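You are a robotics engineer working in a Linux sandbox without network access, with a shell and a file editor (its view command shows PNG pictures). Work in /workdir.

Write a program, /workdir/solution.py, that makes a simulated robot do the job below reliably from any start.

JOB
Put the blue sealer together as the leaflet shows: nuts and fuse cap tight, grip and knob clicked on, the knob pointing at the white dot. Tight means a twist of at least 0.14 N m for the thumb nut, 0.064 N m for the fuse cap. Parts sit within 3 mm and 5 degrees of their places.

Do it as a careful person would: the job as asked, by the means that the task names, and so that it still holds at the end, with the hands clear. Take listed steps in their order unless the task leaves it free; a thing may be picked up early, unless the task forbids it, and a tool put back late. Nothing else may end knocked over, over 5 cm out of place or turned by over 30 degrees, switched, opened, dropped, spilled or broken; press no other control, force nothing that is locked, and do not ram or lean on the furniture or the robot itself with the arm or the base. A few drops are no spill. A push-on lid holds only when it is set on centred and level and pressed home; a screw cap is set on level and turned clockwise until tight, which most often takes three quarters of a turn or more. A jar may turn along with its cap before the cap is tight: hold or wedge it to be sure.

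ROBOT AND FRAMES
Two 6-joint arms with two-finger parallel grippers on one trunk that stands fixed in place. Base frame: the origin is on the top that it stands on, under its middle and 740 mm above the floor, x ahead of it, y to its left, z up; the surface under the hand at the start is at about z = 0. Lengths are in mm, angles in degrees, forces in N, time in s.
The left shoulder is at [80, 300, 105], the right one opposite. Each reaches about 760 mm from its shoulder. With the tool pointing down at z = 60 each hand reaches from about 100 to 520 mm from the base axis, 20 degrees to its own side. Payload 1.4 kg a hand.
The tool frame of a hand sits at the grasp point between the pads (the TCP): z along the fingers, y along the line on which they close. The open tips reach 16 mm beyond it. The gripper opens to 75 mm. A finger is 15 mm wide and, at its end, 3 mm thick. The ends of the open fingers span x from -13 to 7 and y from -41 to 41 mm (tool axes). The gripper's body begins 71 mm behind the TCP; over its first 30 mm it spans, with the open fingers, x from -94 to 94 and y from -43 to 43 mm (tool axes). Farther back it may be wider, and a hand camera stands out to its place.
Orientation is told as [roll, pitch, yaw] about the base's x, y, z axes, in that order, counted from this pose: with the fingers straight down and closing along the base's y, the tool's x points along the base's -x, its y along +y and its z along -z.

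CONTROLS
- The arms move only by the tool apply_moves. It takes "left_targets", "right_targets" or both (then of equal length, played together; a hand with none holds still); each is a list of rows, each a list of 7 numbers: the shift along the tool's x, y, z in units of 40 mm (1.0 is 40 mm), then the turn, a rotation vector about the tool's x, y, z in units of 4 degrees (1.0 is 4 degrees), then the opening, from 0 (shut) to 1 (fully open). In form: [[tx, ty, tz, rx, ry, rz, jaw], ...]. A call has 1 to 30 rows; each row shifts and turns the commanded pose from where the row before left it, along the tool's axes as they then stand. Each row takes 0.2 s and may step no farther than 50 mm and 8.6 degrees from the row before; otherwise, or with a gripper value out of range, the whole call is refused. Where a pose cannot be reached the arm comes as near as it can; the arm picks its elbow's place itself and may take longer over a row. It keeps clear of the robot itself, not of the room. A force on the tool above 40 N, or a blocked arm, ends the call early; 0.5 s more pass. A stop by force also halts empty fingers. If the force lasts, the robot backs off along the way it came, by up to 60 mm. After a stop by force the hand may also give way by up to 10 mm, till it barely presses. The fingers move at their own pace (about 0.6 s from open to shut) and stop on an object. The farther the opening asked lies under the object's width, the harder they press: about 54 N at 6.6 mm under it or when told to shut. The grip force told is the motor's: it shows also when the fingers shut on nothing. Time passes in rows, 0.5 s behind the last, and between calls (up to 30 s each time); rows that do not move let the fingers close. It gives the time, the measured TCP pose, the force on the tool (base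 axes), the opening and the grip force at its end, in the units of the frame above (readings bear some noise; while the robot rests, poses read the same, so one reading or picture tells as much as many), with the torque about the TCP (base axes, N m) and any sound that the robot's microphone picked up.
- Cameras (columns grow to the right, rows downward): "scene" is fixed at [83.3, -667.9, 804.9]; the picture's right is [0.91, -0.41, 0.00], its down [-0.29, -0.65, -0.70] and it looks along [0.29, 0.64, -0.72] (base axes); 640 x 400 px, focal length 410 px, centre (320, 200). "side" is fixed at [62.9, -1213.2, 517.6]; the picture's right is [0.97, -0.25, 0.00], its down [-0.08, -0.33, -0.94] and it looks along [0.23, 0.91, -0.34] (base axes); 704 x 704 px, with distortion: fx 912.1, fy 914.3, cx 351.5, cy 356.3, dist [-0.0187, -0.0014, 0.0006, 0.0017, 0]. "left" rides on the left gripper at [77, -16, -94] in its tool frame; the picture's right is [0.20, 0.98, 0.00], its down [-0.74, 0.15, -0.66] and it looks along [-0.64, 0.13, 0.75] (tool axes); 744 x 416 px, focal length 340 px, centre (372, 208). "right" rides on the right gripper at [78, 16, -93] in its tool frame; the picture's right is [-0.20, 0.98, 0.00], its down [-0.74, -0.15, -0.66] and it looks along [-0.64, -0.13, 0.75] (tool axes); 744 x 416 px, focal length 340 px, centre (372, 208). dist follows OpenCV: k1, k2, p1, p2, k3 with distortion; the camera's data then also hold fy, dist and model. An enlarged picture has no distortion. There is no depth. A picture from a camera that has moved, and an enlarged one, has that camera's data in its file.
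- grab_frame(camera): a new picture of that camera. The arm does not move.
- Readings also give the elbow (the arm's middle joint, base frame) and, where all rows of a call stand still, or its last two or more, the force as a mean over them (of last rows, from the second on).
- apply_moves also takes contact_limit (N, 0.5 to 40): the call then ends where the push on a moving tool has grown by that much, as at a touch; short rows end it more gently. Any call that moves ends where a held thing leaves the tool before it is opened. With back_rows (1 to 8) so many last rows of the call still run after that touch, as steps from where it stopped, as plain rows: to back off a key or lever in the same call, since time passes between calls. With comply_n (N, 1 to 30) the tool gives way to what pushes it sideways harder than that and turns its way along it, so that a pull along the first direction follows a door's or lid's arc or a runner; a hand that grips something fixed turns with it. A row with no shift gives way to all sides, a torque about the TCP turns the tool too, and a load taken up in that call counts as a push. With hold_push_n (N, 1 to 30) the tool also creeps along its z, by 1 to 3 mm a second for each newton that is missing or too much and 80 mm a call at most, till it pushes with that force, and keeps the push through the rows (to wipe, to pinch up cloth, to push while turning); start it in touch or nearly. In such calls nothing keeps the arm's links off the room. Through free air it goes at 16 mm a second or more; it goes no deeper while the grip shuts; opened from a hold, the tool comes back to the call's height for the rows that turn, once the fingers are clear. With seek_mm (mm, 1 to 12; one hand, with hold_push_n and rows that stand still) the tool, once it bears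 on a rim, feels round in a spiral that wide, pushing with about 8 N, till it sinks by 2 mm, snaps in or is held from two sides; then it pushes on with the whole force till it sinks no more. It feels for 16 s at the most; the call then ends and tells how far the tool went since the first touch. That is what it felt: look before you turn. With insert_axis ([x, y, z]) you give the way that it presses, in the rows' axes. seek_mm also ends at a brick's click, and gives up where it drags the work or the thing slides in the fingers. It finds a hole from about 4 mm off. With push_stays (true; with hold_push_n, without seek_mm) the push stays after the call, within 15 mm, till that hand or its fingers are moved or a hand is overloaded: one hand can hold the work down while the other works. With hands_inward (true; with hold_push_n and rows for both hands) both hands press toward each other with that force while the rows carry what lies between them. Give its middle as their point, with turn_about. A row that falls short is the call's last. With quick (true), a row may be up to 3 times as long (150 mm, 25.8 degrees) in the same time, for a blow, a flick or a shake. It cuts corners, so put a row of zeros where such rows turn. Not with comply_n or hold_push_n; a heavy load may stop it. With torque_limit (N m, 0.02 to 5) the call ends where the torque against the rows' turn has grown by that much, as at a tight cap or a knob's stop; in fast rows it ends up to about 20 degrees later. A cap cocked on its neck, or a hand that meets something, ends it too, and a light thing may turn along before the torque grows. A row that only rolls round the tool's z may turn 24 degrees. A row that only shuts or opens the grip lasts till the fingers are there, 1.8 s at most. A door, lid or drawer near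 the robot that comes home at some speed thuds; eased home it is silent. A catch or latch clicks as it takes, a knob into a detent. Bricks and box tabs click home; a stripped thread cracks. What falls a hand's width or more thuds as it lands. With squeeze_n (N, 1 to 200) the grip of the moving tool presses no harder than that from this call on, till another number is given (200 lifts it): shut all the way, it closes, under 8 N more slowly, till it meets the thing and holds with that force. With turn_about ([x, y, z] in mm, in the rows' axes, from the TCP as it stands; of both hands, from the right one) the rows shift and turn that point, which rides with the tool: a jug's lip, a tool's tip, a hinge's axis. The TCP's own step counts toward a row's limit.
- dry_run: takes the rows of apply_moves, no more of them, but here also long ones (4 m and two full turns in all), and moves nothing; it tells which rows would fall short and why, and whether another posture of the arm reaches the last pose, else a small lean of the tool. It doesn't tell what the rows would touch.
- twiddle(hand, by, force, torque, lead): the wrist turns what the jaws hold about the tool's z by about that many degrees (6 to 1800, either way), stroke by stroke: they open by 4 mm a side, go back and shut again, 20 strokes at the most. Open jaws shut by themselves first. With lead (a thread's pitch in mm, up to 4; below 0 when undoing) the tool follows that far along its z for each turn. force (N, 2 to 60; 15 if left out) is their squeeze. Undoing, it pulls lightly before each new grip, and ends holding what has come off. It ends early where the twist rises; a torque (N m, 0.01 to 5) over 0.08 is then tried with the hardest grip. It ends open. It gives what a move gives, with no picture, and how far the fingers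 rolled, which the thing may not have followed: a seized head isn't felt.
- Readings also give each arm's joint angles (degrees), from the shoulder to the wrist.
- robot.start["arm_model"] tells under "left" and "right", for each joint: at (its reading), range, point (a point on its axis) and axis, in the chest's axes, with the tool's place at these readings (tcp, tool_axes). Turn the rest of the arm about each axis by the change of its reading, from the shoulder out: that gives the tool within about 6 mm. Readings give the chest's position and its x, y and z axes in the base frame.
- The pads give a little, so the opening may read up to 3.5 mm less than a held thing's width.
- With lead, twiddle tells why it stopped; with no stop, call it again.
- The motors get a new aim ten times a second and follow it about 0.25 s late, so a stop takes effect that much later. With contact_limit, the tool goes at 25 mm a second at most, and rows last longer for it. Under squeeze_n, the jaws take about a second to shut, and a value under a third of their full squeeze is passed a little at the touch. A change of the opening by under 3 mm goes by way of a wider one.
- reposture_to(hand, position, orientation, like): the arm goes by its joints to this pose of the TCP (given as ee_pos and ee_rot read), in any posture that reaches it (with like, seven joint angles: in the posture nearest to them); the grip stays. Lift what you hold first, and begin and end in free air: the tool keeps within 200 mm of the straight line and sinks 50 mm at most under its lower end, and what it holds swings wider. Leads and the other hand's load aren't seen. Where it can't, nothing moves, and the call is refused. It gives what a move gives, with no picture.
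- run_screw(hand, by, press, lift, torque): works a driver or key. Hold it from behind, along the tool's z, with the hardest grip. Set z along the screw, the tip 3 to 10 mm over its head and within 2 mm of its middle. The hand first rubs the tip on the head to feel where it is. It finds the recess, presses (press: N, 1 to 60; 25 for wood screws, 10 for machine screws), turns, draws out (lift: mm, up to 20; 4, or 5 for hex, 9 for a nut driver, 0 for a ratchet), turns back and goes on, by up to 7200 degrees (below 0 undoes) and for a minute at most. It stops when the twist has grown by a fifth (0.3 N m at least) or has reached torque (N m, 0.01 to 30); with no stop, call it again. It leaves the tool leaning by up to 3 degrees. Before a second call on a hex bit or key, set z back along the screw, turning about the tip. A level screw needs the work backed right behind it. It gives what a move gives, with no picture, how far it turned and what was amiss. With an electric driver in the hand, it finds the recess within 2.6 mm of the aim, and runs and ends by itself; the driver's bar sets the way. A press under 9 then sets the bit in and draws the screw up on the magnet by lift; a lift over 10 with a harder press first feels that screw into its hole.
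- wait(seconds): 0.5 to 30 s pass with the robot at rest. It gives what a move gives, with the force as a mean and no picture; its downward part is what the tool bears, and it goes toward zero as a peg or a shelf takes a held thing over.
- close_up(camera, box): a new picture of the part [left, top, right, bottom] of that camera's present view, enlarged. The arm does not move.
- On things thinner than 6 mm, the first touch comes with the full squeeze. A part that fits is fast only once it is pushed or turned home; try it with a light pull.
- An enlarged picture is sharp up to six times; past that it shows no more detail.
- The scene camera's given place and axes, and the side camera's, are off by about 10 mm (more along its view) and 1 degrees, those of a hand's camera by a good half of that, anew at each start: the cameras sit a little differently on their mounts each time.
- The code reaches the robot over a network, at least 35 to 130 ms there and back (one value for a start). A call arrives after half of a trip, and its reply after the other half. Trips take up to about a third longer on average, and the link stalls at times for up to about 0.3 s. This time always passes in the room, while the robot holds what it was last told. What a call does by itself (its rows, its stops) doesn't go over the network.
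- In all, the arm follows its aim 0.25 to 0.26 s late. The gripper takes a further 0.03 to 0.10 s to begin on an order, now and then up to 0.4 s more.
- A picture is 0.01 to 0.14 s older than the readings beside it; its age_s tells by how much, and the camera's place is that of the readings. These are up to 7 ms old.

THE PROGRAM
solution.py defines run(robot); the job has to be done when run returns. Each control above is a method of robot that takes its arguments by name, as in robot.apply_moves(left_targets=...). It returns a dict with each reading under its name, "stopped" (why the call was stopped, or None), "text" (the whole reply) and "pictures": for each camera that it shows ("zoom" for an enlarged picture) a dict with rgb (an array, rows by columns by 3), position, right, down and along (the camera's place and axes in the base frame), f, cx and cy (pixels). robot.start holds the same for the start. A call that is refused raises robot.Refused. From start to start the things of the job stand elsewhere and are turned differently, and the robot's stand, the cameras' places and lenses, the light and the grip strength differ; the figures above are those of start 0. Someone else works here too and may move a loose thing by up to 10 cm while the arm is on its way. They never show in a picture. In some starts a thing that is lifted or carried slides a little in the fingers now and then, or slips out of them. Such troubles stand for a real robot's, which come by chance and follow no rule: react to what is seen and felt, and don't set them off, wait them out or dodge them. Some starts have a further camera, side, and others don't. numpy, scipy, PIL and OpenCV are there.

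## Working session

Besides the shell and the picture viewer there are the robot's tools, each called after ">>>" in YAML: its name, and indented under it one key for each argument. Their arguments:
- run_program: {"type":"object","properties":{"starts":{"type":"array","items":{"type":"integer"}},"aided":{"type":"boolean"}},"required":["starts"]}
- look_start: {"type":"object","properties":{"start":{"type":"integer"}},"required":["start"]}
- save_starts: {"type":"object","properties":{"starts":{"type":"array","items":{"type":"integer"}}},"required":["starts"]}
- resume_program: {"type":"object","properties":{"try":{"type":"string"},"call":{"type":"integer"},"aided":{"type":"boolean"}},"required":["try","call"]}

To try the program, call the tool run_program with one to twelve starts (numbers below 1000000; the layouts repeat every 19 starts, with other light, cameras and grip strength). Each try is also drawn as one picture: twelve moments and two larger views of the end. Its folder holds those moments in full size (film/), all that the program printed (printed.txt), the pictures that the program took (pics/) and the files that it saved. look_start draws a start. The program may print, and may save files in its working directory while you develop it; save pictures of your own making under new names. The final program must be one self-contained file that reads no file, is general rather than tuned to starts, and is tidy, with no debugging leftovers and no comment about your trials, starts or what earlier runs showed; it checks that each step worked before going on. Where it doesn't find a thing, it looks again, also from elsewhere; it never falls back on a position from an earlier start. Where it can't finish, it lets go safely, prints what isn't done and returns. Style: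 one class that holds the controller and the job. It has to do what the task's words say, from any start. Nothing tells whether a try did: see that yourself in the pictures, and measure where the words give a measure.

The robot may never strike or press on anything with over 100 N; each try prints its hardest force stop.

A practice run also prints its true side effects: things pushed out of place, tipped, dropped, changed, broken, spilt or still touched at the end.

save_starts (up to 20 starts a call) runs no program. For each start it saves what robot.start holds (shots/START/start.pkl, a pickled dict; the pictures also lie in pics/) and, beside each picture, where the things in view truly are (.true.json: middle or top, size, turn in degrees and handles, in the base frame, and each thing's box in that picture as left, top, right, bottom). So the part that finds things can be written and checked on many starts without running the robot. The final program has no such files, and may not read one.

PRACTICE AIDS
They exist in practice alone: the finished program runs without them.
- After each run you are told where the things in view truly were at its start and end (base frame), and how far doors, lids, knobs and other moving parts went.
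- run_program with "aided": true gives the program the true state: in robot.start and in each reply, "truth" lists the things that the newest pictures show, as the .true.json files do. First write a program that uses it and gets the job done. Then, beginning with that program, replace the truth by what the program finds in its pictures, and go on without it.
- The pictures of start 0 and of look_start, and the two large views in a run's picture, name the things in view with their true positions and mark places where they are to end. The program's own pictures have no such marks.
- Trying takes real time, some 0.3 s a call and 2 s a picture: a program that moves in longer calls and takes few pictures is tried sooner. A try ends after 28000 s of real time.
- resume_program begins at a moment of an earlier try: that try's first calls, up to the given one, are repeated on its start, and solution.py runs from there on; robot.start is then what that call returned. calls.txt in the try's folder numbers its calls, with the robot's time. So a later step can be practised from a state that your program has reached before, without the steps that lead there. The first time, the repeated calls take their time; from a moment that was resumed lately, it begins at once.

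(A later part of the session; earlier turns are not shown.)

```bash
cd /workdir; wc -l src/*.py dev/*.py; cat src/a_geometry.py src/b_vision.py
```

```text
   169 src/a_geometry.py
   305 src/b_vision.py
   162 src/c_models.py
   453 src/d_job.py
   179 src/e_find.py
   123 src/f_plan.py
   295 src/g_handle.py
   239 src/h_fit.py
    17 dev/a.py
    13 dev/acq.py
    20 dev/armerr.py
    26 dev/armerr2.py
     5 dev/build.py
    16 dev/c1.py
    38 dev/c2.py
    39 dev/c3.py
    13 dev/c4.py
    24 dev/cal_base.py
    23 dev/cal_base2.py
    26 dev/cal_base3.py
     6 dev/cal_base4.py
    29 dev/cal_finger.py
    32 dev/cal_parts.py
    31 dev/calib.py
    39 dev/d1.py
    25 dev/d2.py
     8 dev/ed.py
    16 dev/f1.py
    11 dev/f2.py
    90 dev/fake.py
    11 dev/fr.py
    60 dev/harness.py
    17 dev/j1.py
    16 dev/k1.py
    27 dev/k2.py
    24 dev/k3.py
    21 dev/k4.py
    38 dev/kin.py
    13 dev/lf.py
  1925 dev/lib.py
     6 dev/mkcache.py
    18 dev/models.py
    28 dev/n.py
    33 dev/p1.py
    15 dev/p2.py
    20 dev/q.py
    46 dev/rob.py
     8 dev/t.py
    15 dev/t1.py
    15 dev/t2.py
    16 dev/t3.py
    14 dev/top.py
    39 dev/tri.py
    14 dev/tri2.py
    86 dev/u.py
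    25 dev/util.py
   210 dev/vis.py
    13 dev/x1.py
    11 dev/x2.py
    18 dev/x3.py
    24 dev/x4.py
     7 dev/x5.py
    32 dev/x6.py
    15 dev/x7.py
    12 dev/x8.py
  5364 total
"""Puts the blue sealer together with two arms.

Every thing is modelled as a few convex bodies whose edges are fitted to the hand cameras' pictures.
The fingers calibrate the cameras' mounts and the sealer's base calibrates the arms. Each part is then
found, picked, measured in the hand, set in its place and checked, in the order of the leaflet.
Lengths are in mm and angles in degrees; a pose is a 4 x 4 matrix.
"""
from dataclasses import dataclass
from types import SimpleNamespace

import cv2
import numpy as np
from scipy import fft
from scipy.optimize import least_squares
from scipy.spatial import ConvexHull
from scipy.spatial.distance import cdist
from scipy.spatial.transform import Rotation

# ---------------------------------------------------------------- geometry

X, Y, Z = range(3)
SAME = np.eye(4)
DOWN = np.diag([-1.0, 1, -1, 1])


def shift(x=0.0, y=0.0, z=0.0):
    offset = np.stack(np.broadcast_arrays(x, y, z), -1)
    pose = np.tile(SAME, offset.shape[:-1] + (1, 1))
    pose[..., :3, 3] = offset
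    return pose


def turn(axis, degrees):
    angle = np.radians(degrees)
    pose = np.tile(SAME, angle.shape + (1, 1))
    a, b = (axis + 1) % 3, (axis + 2) % 3
    pose[..., a, a] = pose[..., b, b] = np.cos(angle)
    pose[..., a, b], pose[..., b, a] = -np.sin(angle), np.sin(angle)
    return pose


def nudge(step):
    """The motion given by a shift and a rotation vector."""
    step = np.asarray(step, float)
    pose = shift(*step.T[:3])
    pose[..., :3, :3] = Rotation.from_rotvec(step[..., 3:], degrees=True).as_matrix()
    return pose


def step_between(one, other):
    """The shift and rotation vector, in the axes of one pose, that lead to the other."""
    pose = inverse(one) @ other
    return np.concatenate([pose[..., :3, 3], Rotation.from_matrix(pose[..., :3, :3]).as_rotvec(degrees=True)], -1)


def inverse(pose):
    return np.linalg.inv(pose)


def apply(pose, points):
    return np.asarray(points, float) @ np.swapaxes(pose[..., :3, :3], -1, -2) + pose[..., None, :3, 3]


def place_of(pose):
    return pose[..., :3, 3]


def yaw_of(pose):
    return np.degrees(np.arctan2(pose[..., 1, 0], pose[..., 0, 0]))


def levelled(pose, z):
    return shift(*pose[:2, 3], z) @ turn(Z, yaw_of(pose))


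def length(vector):
    return np.linalg.norm(vector, axis=-1)


def unit(vector):
    return vector / np.maximum(length(vector), 1e-9)[..., None]


def grid(*values):
    """All combinations of the given values, one to a row."""
    return np.stack(np.meshgrid(*values, indexing="ij"), -1).reshape(-1, len(values)).astype(float)


# ---------------------------------------------------------------- the arms

SIDES = {"left": 1, "right": -1}
OTHER = {"left": "right", "right": "left"}
ROOTS = {hand: shift(60, 300 * side, 105) for hand, side in SIDES.items()}
LOWEST = np.array([-148, -88, -74, -178, -88, -118.0])
HIGHEST = np.array([148, 118, 85, -2, 88, 118.0])
LINKS = ((Y, (20, 0, 0)), (Y, (0, 0, 264)), (Y, (245, 0, 60)), (X, (0, 0, -74)), (Z, (0, 0, 0)))
FLANGE = shift(-44, 0, -166.3) @ DOWN


def links(root, joints):
    """The poses of an arm's links, from the shoulder to the tool."""
    poses = [root @ turn(Z, joints[..., 0])]
    for i, (axis, offset) in enumerate(LINKS, 1):
        poses.append(poses[-1] @ shift(*offset) @ turn(axis, joints[..., i]))
    return poses + [poses[-1] @ FLANGE]


def tool_at(root, joints):
    return links(root, joints)[-1]


def joints_for(root, tool):
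    """The joint angles that bring the tool to a pose; where it is out of reach, the elbow's is out of its range."""
    wrist = inverse(root) @ tool @ inverse(FLANGE)
    x, y, z = np.moveaxis(place_of(wrist), -1, 0)
    swing = np.degrees(np.arctan2(y, x))
    axes = turn(Z, -swing) @ wrist
    pitch = np.arctan2(axes[..., 0, 2], axes[..., 2, 2])
    out, up = np.hypot(x, y) - 20 + 74 * np.sin(pitch), z + 74 * np.cos(pitch)
    span, upper, fore = np.hypot(out, up), 264, np.hypot(245, 60)
    shoulder = np.arctan2(out, up) - np.arccos(np.clip((upper ** 2 + span ** 2 - fore ** 2) / (2 * upper * span), -1, 1))
    elbow = np.arccos(np.clip((span ** 2 - upper ** 2 - fore ** 2) / (2 * upper * fore), -1, 1)) - np.arctan2(245, 60)
    lean, roll = -np.arcsin(np.clip(axes[..., 1, 2], -1, 1)), np.arctan2(axes[..., 1, 0], axes[..., 1, 1])
    return np.degrees(np.stack([np.radians(swing), shoulder, elbow, pitch - shoulder - elbow, lean, roll], -1))


def read_tool(reply, hand):
    roll, pitch, yaw = reply[hand + "_ee_rot"]
    return shift(*reply[hand + "_ee_pos"]) @ turn(Z, yaw) @ turn(Y, pitch) @ turn(X, roll) @ DOWN


def read_joints(reply, hand):
    """The joint angles, worked out from the tool's pose, which is told more finely than they are."""
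    return joints_for(ROOTS[hand], read_tool(reply, hand))


def beads(start, end, radius, count):
    return np.c_[np.linspace(start, end, count), np.full(count, radius)]


# Balls (x, y, z, radius) that fill the links, by the link's number, the left hand, and a finger, from its pad outward.
LINK_BALLS = {1: beads((0, 0, 40), (0, 0, 264), 42, 6), 2: beads((0, 0, 60), (245, 0, 60), 40, 7), 3: beads((50, 0, -74), (72, 0, -74), 42, 2)}
HAND_BALLS = np.r_[beads((-44, 0, -170), (-44, 0, -105), 35, 3), beads((-10, 0, -120), (55, 0, -103), 12, 4), [(80, -16, -100, 22)],
                   beads((6, -32, -76), (6, 32, -76), 15, 4), beads((-82, -32, -82), (-82, 32, -82), 19, 4)]
FINGER_BALLS = np.r_[beads((4, 1.4, 15), (-4, 1.4, 15), 1.4, 4), beads((4.5, 2, 9), (-8, 2, 9), 2, 4),
                     beads((4.5, 2.6, 1), (-14, 2.6, 1), 2.6, 4), beads((4, 3.6, -10), (-22, 3.6, -10), 3.6, 4),
                     beads((2, 6, -24), (-32, 5, -24), 6, 4), beads((0, 10, -42), (-48, 7, -42), 9, 4),
                     beads((-2, 12, -60), (-88, 6, -62), 12, 5)]


def hand_balls(hand, opening, load=()):
    """The middles, in the tool's frame, and the radii of the balls that fill a hand and what it holds."""
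    groups = [HAND_BALLS * [1, SIDES[hand], 1, 1], FINGER_BALLS, FINGER_BALLS * [1, -1, 1, 1], np.reshape(load, (-1, 4))]
    travel = np.outer(np.repeat([0, 0.5, -0.5, 0], [len(group) for group in groups]), (0, 1, 0))
    return np.vstack(groups)[:, :3] + np.multiply.outer(opening, travel), np.vstack(groups)[:, 3]


def arm_balls(hand, root, joints, opening, load=()):
    """The middles and radii of the balls that fill an arm, from the shoulder out."""
    poses = links(root, joints)
    groups = [(link, balls[:, :3], balls[:, 3]) for link, balls in LINK_BALLS.items()] + [(6, *hand_balls(hand, opening, load))]
    return np.concatenate([apply(poses[link], middles) for link, middles, _ in groups], -2), np.concatenate([radii for *_, radii in groups])


def apart(middles, radii, others, sizes):
    """How far each of some sets of balls stays from other balls, less a margin that grows with their size."""
    both = radii[:, None] + sizes
    both += (0.35 * both).clip(None, 25)
    return np.array([(cdist(balls, others) - both).min() for balls in middles])

# ---------------------------------------------------------------- bodies and pictures

# What makes a material stand out from what lies round it: weights on the logarithms of red, green and blue.
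TINTS = {"blue": (-1, 0, 1), "unblue": (1, 0, -1), "brass": (0.5, 0.5, -1), "red": (1, -0.5, -0.5),
         "black": (-0.4, -0.4, -0.2), "white": (0.6, 0.4, 0), "any": (0, 0, 0)}
LOGS = np.log(np.arange(256, dtype=np.float32) + 8)


def solid(corners, tint=None, soft=0.0, creases=False, weight=1.0):
    """A convex body: the hull of its corners, grown by `soft`. Without a tint it only hides things."""
    corners = np.asarray(corners, float)
    hull = ConvexHull(corners)
    face, gone = np.nonzero(hull.neighbors > np.arange(len(hull.neighbors))[:, None])
    one, other = hull.equations[face, :3], hull.equations[hull.neighbors[face, gone], :3]
    a, b = (corners[hull.simplices[face, (gone + k) % 3]] for k in (1, 2))
    cuts = (length(b - a) // 8 + 1).astype(int) * ((one * other).sum(1) < 0.99999)
    edge = np.repeat(np.arange(len(cuts)), cuts)
    pieces = (b - a)[edge] / cuts[edge, None]
    starts = a[edge] + pieces * (np.arange(len(edge)) - (np.cumsum(cuts) - cuts)[edge])[:, None]
    low, high = corners.min(0) - soft, corners.max(0) + soft
    return SimpleNamespace(corners=corners, tint=tint, soft=soft, creases=creases, weight=weight, middle=(low + high) / 2,
                           half=(high - low) / 2, planes=np.unique(hull.equations.round(5), axis=0) - [0, 0, 0, soft],
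                           starts=starts, pieces=pieces, one=one[edge], other=other[edge])


def box(x, y, z, tint=None, soft=0.0, **more):
    return solid(grid(*[(min(span) + soft, max(span) - soft) for span in (x, y, z)]), tint, soft, **more)


def lathe(at, profile, tint=None, axis=Z, **more):
    """A round body about the line through `at`; the profile lists (radius, height)."""
    corners = [(r * np.cos(a), r * np.sin(a), h) for r, h in profile for a in np.arange(36) * np.pi / 18]
    return solid(np.roll(corners, axis - Z, axis=1) + at, tint, **more)


def rod(at, radius, low, high, tint=None, bevel=0.0, **more):
    return lathe(at, [(radius, low), (radius, high - bevel), (radius - bevel, high)], tint, **more)


def disc(at, radius, tint="any", **more):
    """A round mark, or the mouth of a hole."""
    return rod(at, radius, -0.02, 0.02, tint, **more)


def placed(bodies, pose, tinted=False):
    """The larger bodies of a model, moved to a pose; unless they are `tinted`, as mere obstacles."""
    return [solid(apply(pose, body.corners), body.tint if tinted else None, body.soft, body.creases) for body in bodies if body.half.min() > 0.3]


def edges_of(body, eye, focal, spacing):
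    """Points about `spacing` pixels apart on the edges seen from `eye`, their normals, and which are on the rim."""
    rays = body.starts - eye
    first, second = (body.one * rays).sum(1) < 0, (body.other * rays).sum(1) < 0
    rim = first != second
    keep = np.flatnonzero(rim | first & second & ((body.one * body.other).sum(1) < 0.5) & body.creases)
    across = np.cross(body.pieces[keep], unit(rays[keep]))
    pixels = length(across) * focal / length(rays[keep])
    total = np.r_[0, np.cumsum(pixels)]
    marks = np.arange(spacing / 2, total[-1], spacing)
    i = np.searchsorted(total, marks) - 1
    edge = keep[i]
    normals = unit(across[i])
    normals *= np.sign((normals * (body.one + body.other)[edge]).sum(1))[:, None]
    points = body.starts[edge] + body.pieces[edge] * ((marks - total[i]) / pixels[i])[:, None]
    return points + body.soft * normals * rim[edge, None], normals, rim[edge]


def hidden_by(body, eye, points, margin=0.0):
    far = length(points - eye)
    rays = (points - eye) / far[:, None]
    middle = body.middle - eye
    hit = middle @ middle - (rays @ middle) ** 2 < (length(body.half) + 2 * margin) ** 2
    if hit.any():
        slope = rays[hit] @ body.planes[:, :3].T
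        cut = (margin - body.planes[:, :3] @ eye - body.planes[:, 3]) / np.where(abs(slope) < 1e-9, 1e-9, slope)
        enter, leave = np.where(slope <= -1e-9, cut, 0).max(1), np.where(slope > -1e-9, cut, np.inf).min(1)
        hit[hit] = (enter < leave) & (enter < far[hit] - 0.4)
    return hit


def make_view(picture, camera, blockers=()):
    """A picture with its camera's pose and the things (bodies, pose, margin) that may block the sight."""
    rgb = np.asarray(picture["rgb"], np.uint8)
    return SimpleNamespace(rgb=rgb, focal=picture["f"], centre=np.array([picture["cx"], picture["cy"]]) - 0.5,
                           size=np.array(rgb.shape[1::-1]), camera=camera, blockers=list(blockers))


def project(view, points):
    local = apply(inverse(view.camera), points)
    return local[..., :2] / np.maximum(local[..., 2:], 1e-3) * view.focal + view.centre


def in_sight(view, points):
    pixels = project(view, points)
    seen = ((pixels > 3) & (pixels < view.size - 4)).all(1)
    for bodies, pose, margin in view.blockers:
        back = inverse(pose)
        eye, local = place_of(back @ view.camera), apply(back, points)
        for body in bodies:
            seen[seen] = ~hidden_by(body, eye, local[seen], margin)
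    return seen


def on_level(view, pixel, z):
    ray = view.camera[:3, :3] @ np.r_[(pixel - view.centre) / view.focal, 1]
    return place_of(view.camera) + ray * (z - view.camera[2, 3]) / min(ray[2], -0.05)


def sample(image, pixels):
    pixels = np.asarray(pixels, np.float32)
    return cv2.remap(np.float32(image), pixels[..., 0], pixels[..., 1], cv2.INTER_LINEAR, borderMode=cv2.BORDER_REPLICATE)


def outline(view, bodies, pose, spacing=4.0):
    """The edges of a model that a view should show."""
    eye = place_of(inverse(pose) @ view.camera)
    found = {i: edges_of(body, eye, view.focal, spacing) for i, body in enumerate(bodies) if body.tint}
    owner = np.concatenate([np.full(len(edges[0]), i) for i, edges in found.items()])
    points, normals, rim = (np.concatenate(x) for x in zip(*found.values()))
    seen = in_sight(view, apply(pose, points))
    for i, body in enumerate(bodies):
        test = seen & (owner != i)
        seen[test] = ~hidden_by(body, eye, points[test])
    owner, points = owner[seen], points[seen]
    return SimpleNamespace(view=view, owner=owner, points=points, pixels=project(view, apply(pose, points)),
                           normals=unit(normals[seen] @ (inverse(view.camera) @ pose)[:2, :3].T),
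                           weights=np.array([body.weight for body in bodies])[owner],
                           tints=np.array([TINTS[body.tint or "any"] for body in bodies])[owner] * rim[seen, None])


def trace(edges, reach):
    """Adds to an outline the edges that its picture shows across it, up to `reach` pixels away."""
    steps = np.arange(-reach - 3, reach + 4)
    lines = edges.pixels[:, None] + steps[:, None] * edges.normals[:, None]
    beside = edges.normals[:, None, ::-1] * [1, -1]
    colour = sum(np.split(sample(edges.view.rgb, np.vstack([lines + k * beside for k in (-1.2, 0, 1.2)])), 3)) / 3
    slope = length(colour[:, 3:-1] - colour[:, 1:-3])
    before, peak, after = slope[:, :-2], slope[:, 1:-1], slope[:, 2:]
    contrast = (peak / (colour[:, 3:-3].mean(2) + 25)) ** 2
    tint = np.einsum("nlc,nc->nl", np.log(colour + 8), edges.tints)
    stands_out = np.where(edges.tints.any(1)[:, None], np.clip((tint[:, :-6] - tint[:, 6:]) / 0.2, 0, 1), 1)
    edges.strength = ((peak > before) & (peak >= after)) * stands_out * contrast / (contrast + 0.12 ** 2)
    edges.offsets = steps[3:-3] + np.clip((before - after) / np.minimum(2 * (before + after - 2 * peak), -1e-6), -0.5, 0.5)
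    return edges


def match(edges, pose, blur):
    """How far each point lies from its edge (pixels), how surely, and how that changes with the pose."""
    local = inverse(edges.view.camera) @ pose
    points = apply(local, edges.points)
    flat = points[:, :2] / points[:, 2:]
    gaps = edges.offsets - ((flat * edges.view.focal + edges.view.centre - edges.pixels) * edges.normals).sum(1)[:, None]
    odds = edges.strength * np.exp(-0.5 * (gaps / blur) ** 2)
    total = odds.sum(1)
    push = np.c_[edges.normals, -(flat * edges.normals).sum(1)] * edges.view.focal / points[:, 2:] @ local[:3, :3]
    return (odds * gaps).sum(1) / (total + 1e-9), 1.2 * total / (total + 0.2), np.c_[push, np.radians(np.cross(edges.points, push))]


def fit(views, bodies, guess, slack, reach=6.0, start=None, axes=None):
    """Fits a model's edges to pictures. `slack` is how far the guess may be off along and about its axes (or those
    of `axes`) and `reach` how many pixels to search. Gives the pose and the share of its edges that were met."""
    pose = guess if start is None else start
    spin = np.kron(np.eye(2), guess[:3, :3].T @ (guess if axes is None else axes)[:3, :3])
    stiffness = spin / np.square(slack) @ spin.T
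    for stage in np.geomspace(reach, 2.5, 2 + int(np.log2(reach / 2.5))):
        outlines = [outline(view, bodies, pose) for view in views]
        outlines = [trace(edges, int(1.5 * stage + 1)) for edges in outlines if len(edges.points)]
        if not outlines:
            return guess, 0.0
        weights = np.concatenate([edges.weights for edges in outlines])
        for blur in np.geomspace(stage / 1.5, stage / 3, 6):
            gap, sure, change = (np.concatenate(x) for x in zip(*(match(edges, pose, blur) for edges in outlines)))
            trust = sure * weights / (2 * blur) ** 2
            pull = change.T @ (trust * gap) - stiffness @ step_between(guess, pose)
            pose = pose @ nudge(np.linalg.solve(change.T * trust @ change + stiffness, pull))
    return pose, float(sure @ weights / max(weights.sum(), 20))


def edge_field(logs, tint, blur):
    """Which way a tint falls off at each pixel, as complex numbers up to 1; without a tint, with doubled angles."""
    level = cv2.GaussianBlur(logs @ np.float32(tint if any(tint) else (0.4, 0.4, 0.2)), (0, 0), blur)
    right, down = (cv2.Sobel(level, -1, k, 1 - k, scale=-(blur + 0.5) / 8) for k in (1, 0))
    size = np.sqrt(right ** 2 + down ** 2 + (0.08 if any(tint) else 0.04) ** 2)
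    fall = cv2.merge([right / size, down / size]).view(np.complex64)[..., 0]
    return fall if any(tint) else fall ** 2


def search(views, bodies, pose, steps, blur, fewest=12):
    """Of the poses that the steps lead to, the one whose edges the pictures bear out best, and how well (up to 1)."""
    poses, scores, total = pose @ nudge(steps), np.zeros(len(steps)), 0
    for view in views:
        edges, frames = outline(view, bodies, pose, 1.5 + 2 * blur), np.float32(inverse(view.camera) @ poses)
        if not len(edges.points):
            continue
        total += edges.weights.sum()
        x, y, z = (frames[:, row] @ np.float32(np.c_[edges.points, np.ones(len(edges.points))]).T for row in range(3))
        u, v = ((p / z * view.focal + float(middle + 1.5)).clip(0, int(size) + 1).astype(np.int32)
                for p, middle, size in zip((x, y), view.centre, view.size))
        left, top = (max(0, p.min() - 3 - int(3 * blur)) for p in (u, v))
        logs = LOGS[view.rgb[top:v.max() + 3 + int(3 * blur), left:u.max() + 3 + int(3 * blur)]]
        cells = (v - top) * (logs.shape[1] + 2) + u - left
        for tint in np.unique(edges.tints, axis=0):
            some = (edges.tints == tint).all(1)
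            normals = (edges.normals[some] @ [1, -1j]) ** (1 if any(tint) else 2) * edges.weights[some]
            scores += (np.pad(edge_field(logs, tint, blur), 1).take(cells[:, some]) @ np.complex64(normals)).real
    return poses[scores.argmax()], scores.max() / max(total, fewest)


def steps_round(pose, view, across, depth=(0,), tilt=(0,), yaw=(0,), along=None):
    """Trial steps from a pose: along and across the thing, up and down the line of sight, and turns."""
    steps = grid(across if along is None else along, across, depth, tilt, tilt, yaw)
    steps[:, :3] = steps[:, :3] * [1, 1, 0] + steps[:, 2:3] * unit(place_of(inverse(pose) @ view.camera))
    return steps


def spaced(limit, step):
    return np.arange(-(limit // step), limit // step + 1) * float(step)


def flattened(views, area, level, scale):
    """The pictures laid flat at a level (logarithms of their colours), each with its share in every cell."""
    xs, ys = (np.arange(*span, scale) for span in area)
    coarse = grid(ys[2::5], xs[2::5], [level])[:, [1, 0, 2]]
    cells = np.array([(scale, 0, xs[0]), (0, scale, ys[0]), (0, 0, level), (0, 0, 1)])
    flats, worths = [], []
    for view in views:
        sight = place_of(view.camera) - coarse
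        worth = (in_sight(view, coarse) * unit(sight)[:, 2].clip(0) ** 3 * (300 / length(sight)) ** 2).reshape(len(ys[2::5]), -1)
        if worth.any():
            lens = np.array([(view.focal, 0, view.centre[0], 0), (0, view.focal, view.centre[1], 0), (0, 0, 1, 0)])
            flats.append(cv2.warpPerspective(LOGS[view.rgb], lens @ inverse(view.camera) @ cells, (len(xs), len(ys)),
                                             flags=cv2.WARP_INVERSE_MAP | cv2.INTER_LINEAR, borderMode=cv2.BORDER_REPLICATE))
            worths.append(cv2.resize(cv2.erode(np.float32(worth), np.ones((2, 2))), (len(xs), len(ys))))
    total = sum(worths) + 0.01
    return [(flat, worth / total) for flat, worth in zip(flats, worths)]


def scan(views, bodies, rest, area, period, count):
    """The likeliest places on the table for a model that lies as `rest` says, with their scores.
    The pictures are laid flat at the height of its outline, which is then tried at every place and turn."""
    above = SimpleNamespace(camera=shift(0, 0, 3000) @ turn(X, 180), focal=3000, centre=np.array([500, 500]),
                            size=np.array([1000, 1000]), blockers=[])
    edges = outline(above, bodies, rest, 2)
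    points = apply(rest, edges.points)
    level, radius = np.median(points[:, 2]), length(points[:, :2]).max()
    scale = max(1.5, radius / 32)
    near = abs(points[:, 2] - level) < 12
    spots, normals = points[near, :2] @ [1, 1j] / scale, edges.normals[near] @ [1, -1j]
    tints, weights = edges.tints[near], edges.weights[near] / edges.weights[near].sum()
    flats = flattened(views, area, level, scale)
    if not flats:
        return []
    size, half = flats[0][1].shape, int(radius / scale) + 2
    shape = [fft.next_fast_len(side + half) for side in size]
    spectra = {tuple(tint): fft.fft2(sum(edge_field(logs, tint, 0.9) * share for logs, share in flats), shape)
               for tint in np.unique(tints, axis=0)}
    best, yaws = np.zeros(size), np.zeros(size)
    for yaw in np.arange(0, max(period, 1), np.degrees(2 * scale / radius)):
        spin, product = np.exp(1j * np.radians(yaw)), 0
        for tint, spectrum in spectra.items():
            some = (tints == tint).all(1)
            at, stamp = (spots[some] * spin).round(), np.zeros(shape, np.complex64)
            np.add.at(stamp, (at.imag.astype(int), at.real.astype(int)), weights[some] * (normals[some] * spin) ** (1 if any(tint) else 2))
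            product = product + spectrum * fft.fft2(stamp).conj()
        score = fft.ifft2(product).real[:size[0], :size[1]]
        best, yaws = np.maximum(best, score), np.where(score > best, yaw, yaws)
    peaks = np.argwhere((best == cv2.dilate(best, np.ones((half // 2 + 5,) * 2))) & (best > 0.1))
    peaks = sorted(map(tuple, peaks), key=lambda peak: -best[peak])[:count]
    return [(shift(area[0][0] + column * scale, area[1][0] + row * scale) @ turn(Z, yaws[row, column]) @ rest, best[row, column])
            for row, column in peaks]


def corners_of(bodies, inward=0.0):
    return np.vstack([body.middle + (body.half - inward).clip(0) * grid([-1, 1], [-1, 1], [-1, 1]) for body in bodies])


def marks_of(bodies):
    """A few points that stand for a model: its middle, its ends or its corners, by its size."""
    corners = np.vstack([body.corners for body in bodies if body.tint])
    low, high = corners.min(0), corners.max(0)
    return grid(*[(a, b) if b - a > 60 else [(a + b) / 2] for a, b in zip(low, high)])


def best_views(views, bodies, pose, count):
    """The views that show most of a model, from near and from above."""
    points = apply(pose, corners_of(bodies[:3], 3))
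    points = np.vstack([points, (points + points.mean(0)) / 2])
    sights = np.array([place_of(view.camera) - points.mean(0) for view in views])
    worth = np.array([in_sight(view, points).mean() ** 3 * view.focal for view in views]) * unit(sights)[:, 2] / length(sights).clip(200)
    return [views[i] for i in np.argsort(-worth)[:count] if worth[i] > max(0.1, 0.3 * worth.max())]


def likeness(view, bodies, pose):
    """How well a picture shows a model at a pose: its edges, its first body's tint and how much of it is in sight."""
    pixel = view.focal / length(place_of(view.camera) - place_of(pose))
    edges = outline(view, bodies, pose)
    rim = (edges.owner == 0) & edges.tints.any(1)
    tinted = 1.0
    if rim.any():
        inside, outside = (np.log(sample(view.rgb, (edges.pixels + mm * pixel * edges.normals)[None, rim])[0] + 8) for mm in (-3, 7))
        tinted = np.clip(np.median(((inside - outside) * edges.tints[rim]).sum(1)) / (0.3 if bodies[0].tint == "black" else 0.15), 0.4, 1)
    whole = outline(SimpleNamespace(**{**vars(view), "blockers": [], "centre": view.centre + 1000, "size": view.size + 2000}), bodies, pose)
    shown = min(1, edges.weights.sum() / (0.7 * whole.weights.sum() + 1e-9))
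    return search([view], bodies, pose, np.zeros((1, 6)), max(0.7, 0.3 * pixel))[1] * tinted * shown
```

```bash
cd /workdir; cat src/c_models.py
```

```text
# ---------------------------------------------------------------- models

def hand_bodies(opening):
    """The fingers and the gripper's body in the tool's frame."""
    tip = [(3.8, 0, 16.3), (-4.7, 0, 16.3), (5.55, 2.75, 15), (-4.7, 2.75, 15)]
    knee = [(8.4, 0.1, -11.9), (5.9, 7.35, -11.9), (-27.3, 0.1, -11.9), (-27.3, 6.35, -11.9)]
    root = [(6.95, 3.25, -50.9), (6.95, 22.6, -50.9), (-62.7, 3.25, -50.9), (-62.7, 12, -50.9)]
    slide = [(x, y, z) for x, wide in ((9, 24), (-95, 12)) for y in (1.5, wide) for z in (-53, -72)]
    bodies = [box((-95, 24), (-46, 46), (-90, -67))]
    for side in (1, -1):
        for corners, tint in ((tip + knee, "black"), (knee + root, "black"), (slide, None)):
            bodies.append(solid(np.add(corners, (0, opening / 2, 0)) * (1, side, 1), tint))
    return bodies


def base_bodies():
    """The sealer's base. Origin: on its top, midway between the terminals; x to the hinge, y to the back."""
    bodies = [box((-125, 165), (-40, 39.9), (-47.5, 0), "blue", 4.3), box((-85, 85.9), (-88, -30), (-47.5, 0), "blue", 4.3),
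              box((-73, 73), (-9.6, 9.6), (0, 4)), rod((-58, -62, 0), 7.95, 0, 16, "unblue", 0.3),
              disc((-58, -62, 16), 3.75), rod((55, -62, 0), 2.95, 0, 11.5, "any", 1),
              disc((55, -82, 0), 2.5, "white"), disc((5, -72, 0.3), 4, "red")]
    for side in (-1, 1):
        cheek = [(145 + 12 * np.cos(a), y * side, 27.7 + 12 * np.sin(a)) for a in np.linspace(0, np.pi, 19) for y in (15, 23)]
        bodies += [rod((92 * side, 0, 0), 7.9, 0, 8, "white", 0.4), rod((92 * side, 0, 0), 2.4, 8, 24.4, "brass", 0.7),
                   rod((0, 25.5 * side, 0), 2.4, 0, 18.6, "any", 0.7),
                   rod((52 * side, 25.5, 0), 2.4, 0, 6.2, "any", 1), rod((52 * side, -25.5, 0), 2.4, 0, 6.2, "any", 1),
                   box((145 + 12 * side, 145 + 15.5 * side), (-15, 15), (0, 27)),
                   solid(cheek + [(x, y * side, 0) for x in (133, 157) for y in (15, 23)], "any", creases=True),
                   disc((145, 15 * side, 27.7), 3.5, axis=Y), disc((145, 23 * side, 27.7), 3.5, axis=Y)]
    return bodies


BASE, BASE_HEIGHT = base_bodies(), 50
LINK_BODIES = {1: [box((-38, 38), (-38, 38), (-20, 300))], 2: [box((-35, 280), (-38, 38), (-35, 98))],
               3: [box((-35, 105), (-38, 38), (-110, 0))], 6: [box((-98, 0), (-50, 50), (-205, -67)), box((0, 104), (-42, 42), (-135, -78))]}
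STAND = [box((-55, 55), (-55, 55), (0, 900))] + [box((15, 108), (y - 48, y + 48), (0, 145)) for y in (-300, 300)]

LEAFLET = [box((0, 1), (-210, 210), (6, 307), "white"), box((2, 160), (-150, 150), (0, 305))]
LEANING = turn(Y, 30)
NEXT_PLACE = [box((0, 200), (-500, 0), (0, 320))]
BOARD = [box((-100, 100), (-55, 55), (0, 8), "brass", 0.7), rod((-60, -30, 0), 8.7, 8, 20, "any", 0.4, creases=True),
         box((39.5, 60), (-23, 8), (8, 20), "any", creases=True), box((46, 54), (-45.5, -34), (8, 13.4), "any")] + [
    box((x - 4.8, x + 4.8), (20.5, 50), (8, 19.1), "any", creases=True) for x in (-55.3, 55.3)]
UP, TIP = np.array([0, 0, 1.0]), 16.3
PINCH = shift(z=TIP - 4)
UPSIDE_DOWN, ON_SIDE, TOPPLED = turn(X, 180), turn(X, 90), turn(Y, 90)


def along(z, *xs):
    return [(x, 0, z) for x in sorted({*xs, *np.negative(xs)})]


def extent(bodies, pose=SAME):
    """The lowest and the highest corner of the box round a model."""
    corners = np.vstack([apply(pose, body.corners) + way * body.soft for body in bodies for way in (-1, 1)])
    return corners.min(0), corners.max(0)


def grasps_of(bodies, period, long, width, depth, pinches, lying=SAME):
    """The tool's poses for pinching a part across a `width` at one of the `pinches`, from above as it is `lying`, with
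    the fingertips `depth` beyond. Also: those poses once the pads have squared the part up, and how awkward they are."""
    low, high = extent(bodies, lying)
    yaws = [0] if period < 360 and lying is SAME else [0, 180] if long or lying is TOPPLED else np.arange(0, 360, 15 if period else 360)
    at, yaw, skew, tilt, lean = grid(range(len(pinches)), yaws, spaced(15 * long, 15), np.arange(-50, 60 - 20 * long, 10), spaced(20, 10)).T
    points = apply(lying, pinches)[at.astype(int)]
    tips, sideways = points[:, Z] - low[Z] - depth * np.cos(np.radians(tilt)), abs(np.sin(np.radians(lean)))
    lowest = (points[:, Z] - low[Z] - depth).clip(1.2, 3.3)
    rise = (np.maximum(lowest, 1.2 + (width / 2 + 5.5) * sideways) + 4.7 * abs(np.sin(np.radians(tilt))) - tips).clip(0)
    keep = tips + rise + width / 2 * sideways < (high - low)[Z] - 1
    at = inverse(lying) @ shift(*(points + np.outer(rise, UP)).T)
    poses, squared = (at @ turn(Z, yaw + k * skew) @ turn(Y, tilt) @ turn(X, k * lean) @ DOWN @ shift(z=depth - TIP) for k in (1, 0))
    rough = (lean != 0) | (skew != 0) | (lying is not SAME)
    return [x[keep] for x in (poses, squared, np.full(len(keep), width), rough, abs(points[:, X]) * long / 60 + abs(lean) / 8 + abs(skew) / 10)]


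def kind_of(name, bodies, period, holds, entry, drop=0.0, rests=None, way=UP, play=2.2, squeeze=200, twist=0.0, clicks=False):
    """A kind of part. It stands on its origin and looks the same after a turn by `period`. It is taken by one of
    its `holds` (see grasps_of), the first of which serves to fit it, and may lie as they or its `rests` say.
    It comes to its place against `way`, can first touch `entry` short of it, is let go `drop` short of it
    and is taken to be there when it is seen less than `play` short of it."""
    low, high = extent(bodies)
    radius, long = (high - low)[1:].max() / 2, high[X] - low[X] > 50
    inset = np.eye(3)[X if long else Z] * ((high - low) / 2 - radius).clip(0)
    grasps, squared, widths, rough, awkward = map(np.concatenate, zip(*(grasps_of(bodies, period, long, *hold) for hold in holds)))
    rests = [shift(z=-extent(bodies, rest)[0][Z]) @ rest for rest in rests or [SAME] + [hold[3] for hold in holds[1:]]]
    return SimpleNamespace(
        name=name, bodies=bodies, period=period, width=holds[0][0], entry=entry, drop=drop, rests=rests, way=way, play=play,
        squeeze=squeeze, twist=twist, clicks=clicks, long=long, low=low, high=high, middle=(low + high) / 2,
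        ends=grid([low[X], high[X]] if long else [0], [0], [0]), turns=turn(Z, np.arange(0, 360, max(period, 15))),
        balls=beads((low + high) / 2 - inset, (low + high) / 2 + inset, radius, int((high - low)[X if long else Z] / radius)),
        grasps=grasps, squared=squared, widths=widths, rough=rough, awkward=awkward)


def round_holds(width, z, depth):
    return [(width, depth, [(0, 0, z)], lying) for lying in (SAME, UPSIDE_DOWN, TOPPLED)]


def lever_bodies():
    lug = [(132 + 11 * np.cos(a), y, 11 - 11 * np.sin(a)) for a in np.linspace(0, np.pi, 19) for y in (-14, 14)]
    return [box((-143, 140.5), (-14, 14), (21, 36), "blue", 3), box((-78, 52), (-6, 6), (3.5, 21), "any", weight=0.5),
            box((-78, 52), (-6, 6), (0, 3.5), "red"), solid([*lug, *grid((121, 143), (-14, 14), [22])], "any", creases=True),
            rod((-121.5, 0, 0), 3.8, 36, 46, "unblue", 1, weight=4), *(disc((132, y, 11), 3.5, axis=Y, weight=3) for y in (-14, 14))]


STATIONS = (0, 15, 30, 45, 57)
BAR = kind_of("insulating bar", [box((-70, 70), (-7, 7), (0, 14), "red", 0.7)], 180, [(14, 4, along(10, *STATIONS))], 4)
ELEMENT = kind_of(
    "heating element", [box((-84, 84), (-2, 2), (6.6, 7.3), "any", weight=0.3)] + [
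        body for x in (-92, 92) for body in (rod((x, 0, 0), 7.9, 0, 8, "red", 0.4), disc((x, 0, 8), 3.2), disc((x, 0, 0), 3.2))], 180,
    [(4, 5, along(7, 0, 18, 36)), (15.8, 3, along(4, 92), UPSIDE_DOWN), (8, 4, along(4, 92), ON_SIDE)], 16.4, drop=7, play=4)
NUT = kind_of(
    "thumb nut", [lathe((0, 0, 0), [(10.4, 8.3), (11, 8.9), (11, 16.4), (10, 18)], "brass"), rod((0, 0, 0), 6.1, 0, 8.3, "brass"),
                  disc((0, 0, 18), 2.8), disc((0, 0, 18), 10, weight=0.5), disc((0, 0, 0), 2.8), disc((0, 0, 0), 6)], 0,
    round_holds(21.4, 13, 4), 9.6, drop=4.6, twist=0.14)
COVER = kind_of(
    "strip cover", [box((-68, 68), (-12.3, 12.3), (0, 17), "brass", 0.1, creases=True), box((-68, 68), (-20.5, 20.5), (0, 1), "brass")], 180,
    [(24.6, 5, along(10, *STATIONS)), (41, 5, along(1, *STATIONS), UPSIDE_DOWN), (17, 6, np.add(along(8.5, *STATIONS), (0, 9, 0)), ON_SIDE)],
    18.6, rests=[SAME, UPSIDE_DOWN, turn(X, 117)])
STRIP = kind_of(
    "clamp strip", [box((-65, 65), (-10, 10), (0, 8), "any", 0.3, creases=True)] + [
        disc((x, 0, z), 2.9, weight=3) for x in (-52, 0, 52) for z in (0, 8)], 180,
    [(20, 3, along(6.5, *STATIONS)), (8, 5, along(4, *STATIONS), ON_SIDE)], 17.6, drop=13.6)
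FUSE = kind_of("fuse", [rod((0, 0, 0), 2.95, 0, 32, "any", 0.4, creases=True)], 0,
               [(6, 4, [(0, 0, 24)]), (6, 3, [(0, 0, 6)], TOPPLED)], 16, play=5, squeeze=12)
KNOB = kind_of(
    "timer knob", [lathe((0, 0, 0), [(12.9, 1), (12.8, 16), (12.4, 16.6)], "any", weight=0.3), disc((0, 0, 16.6), 12.6, "white"),
                   rod((0, 0, 0), 14.2, 0, 1, "any", weight=0.3), box((-1.15, 1.15), (-12, -0.1), (16.6, 16.9), "red", weight=3)], 360,
    round_holds(26, 10.5, 4.5), 11.5, drop=2, clicks=True)
CAP = kind_of("fuse cap", [lathe((0, 0, 0), [(10, 0), (10, 18), (9.25, 22)], "black"), disc((0, 0, 22), 9, weight=0.5)], 0,
              round_holds(19.6, 14, 5), 17, drop=2.5, twist=0.064)
LEVER = kind_of("pressure arm", lever_bodies(), 360, [(28, 6, along(29, 0, 20, 40, 60)), (28, 6, along(26, 0, 20, 40, 60), UPSIDE_DOWN)] + [
    (36, 8, along(18, 0, 20, 40), turn(X, roll)) for roll in (90, -90)], 22, rests=[SAME, turn(Y, 2.2) @ UPSIDE_DOWN, ON_SIDE, turn(X, -90)])
PIN = kind_of(
    "hinge pin", [lathe((0, 0, 0), [(8.1, -14), (8.9, -13.2), (8.9, -0.8), (8.1, 0)], "black", axis=X),
                  lathe((0, 0, 0), [(3, 0), (3, 48.2), (2, 50)], "any", axis=X, weight=0.3)], 360,
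    [(17.8, 5, [(-8.5, 0, 0)]), (14, -3.6, [(-7, 0, 0)], turn(Z, 90))], 50, drop=1, rests=[turn(Y, 7)], way=np.array([0, -1.0, 0]))
PIN.turns = turn(X, spaced(45, 15))
GRIP = kind_of("palm grip", [lathe((0, 0, 0), [(19.3, 13), (19.85, 15), (19.85, 20), (18.5, 22.6), (12, 25.2), (3, 26)], "black"),
                             rod((0, 0, 0), 15.5, 0, 13, "black")], 0, round_holds(39.6, 17, 8), 10, drop=2, clicks=True)
PEG = shift(-121.5, 0, 36)

# The leaflet's steps: each part with its place on the base.
STEPS = [(BAR, SAME), (ELEMENT, shift(z=8)), (NUT, shift(92, 0, 16)), (NUT, shift(-92, 0, 16)), (COVER, SAME),
         (STRIP, shift(0, 25.5, 1)), (STRIP, shift(0, -25.5, 1)), (NUT, shift(0, 25.5, 9)), (NUT, shift(0, -25.5, 9)),
         (FUSE, shift(-58, -62)), (KNOB, shift(55, -62)), (CAP, shift(-58, -62, 15.2)), (LEVER, shift(13, 0, 16.9)),
         (PIN, shift(145, -23, 27.7) @ turn(Z, 90)), (GRIP, shift(13, 0, 16.9) @ PEG)]


def pointed(view, pose):
    """The knob's pose, turned so that its pointer lies where a picture shows red."""
    poses = pose @ turn(Z, np.arange(0, 360, 4))
    colours = sample(view.rgb, project(view, apply(poses, grid([0], np.arange(-9, -3), [16.8]))))
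    pose = poses[cv2.GaussianBlur((np.log(colours + 8) @ TINTS["red"]).mean(1), (1, 5), 0).argmax()]
    pointer, score = fit([view], KNOB.bodies[-1:], pose, (1.5, 1.5, 0.1, 0.1, 0.1, 12), 5)
    return pose @ turn(Z, yaw_of(inverse(pose) @ pointer) * (score > 0.4))


def between_pads(in_hand, grasp):
    """How a part can sit between flat pads: as a grasp says, but for a shift along them and a turn about their axis."""
    x, _, z, _, tilt, _ = step_between(PINCH, in_hand @ grasp @ PINCH)
    return PINCH @ shift(x, 0, z) @ turn(Y, tilt) @ inverse(grasp @ PINCH)
```

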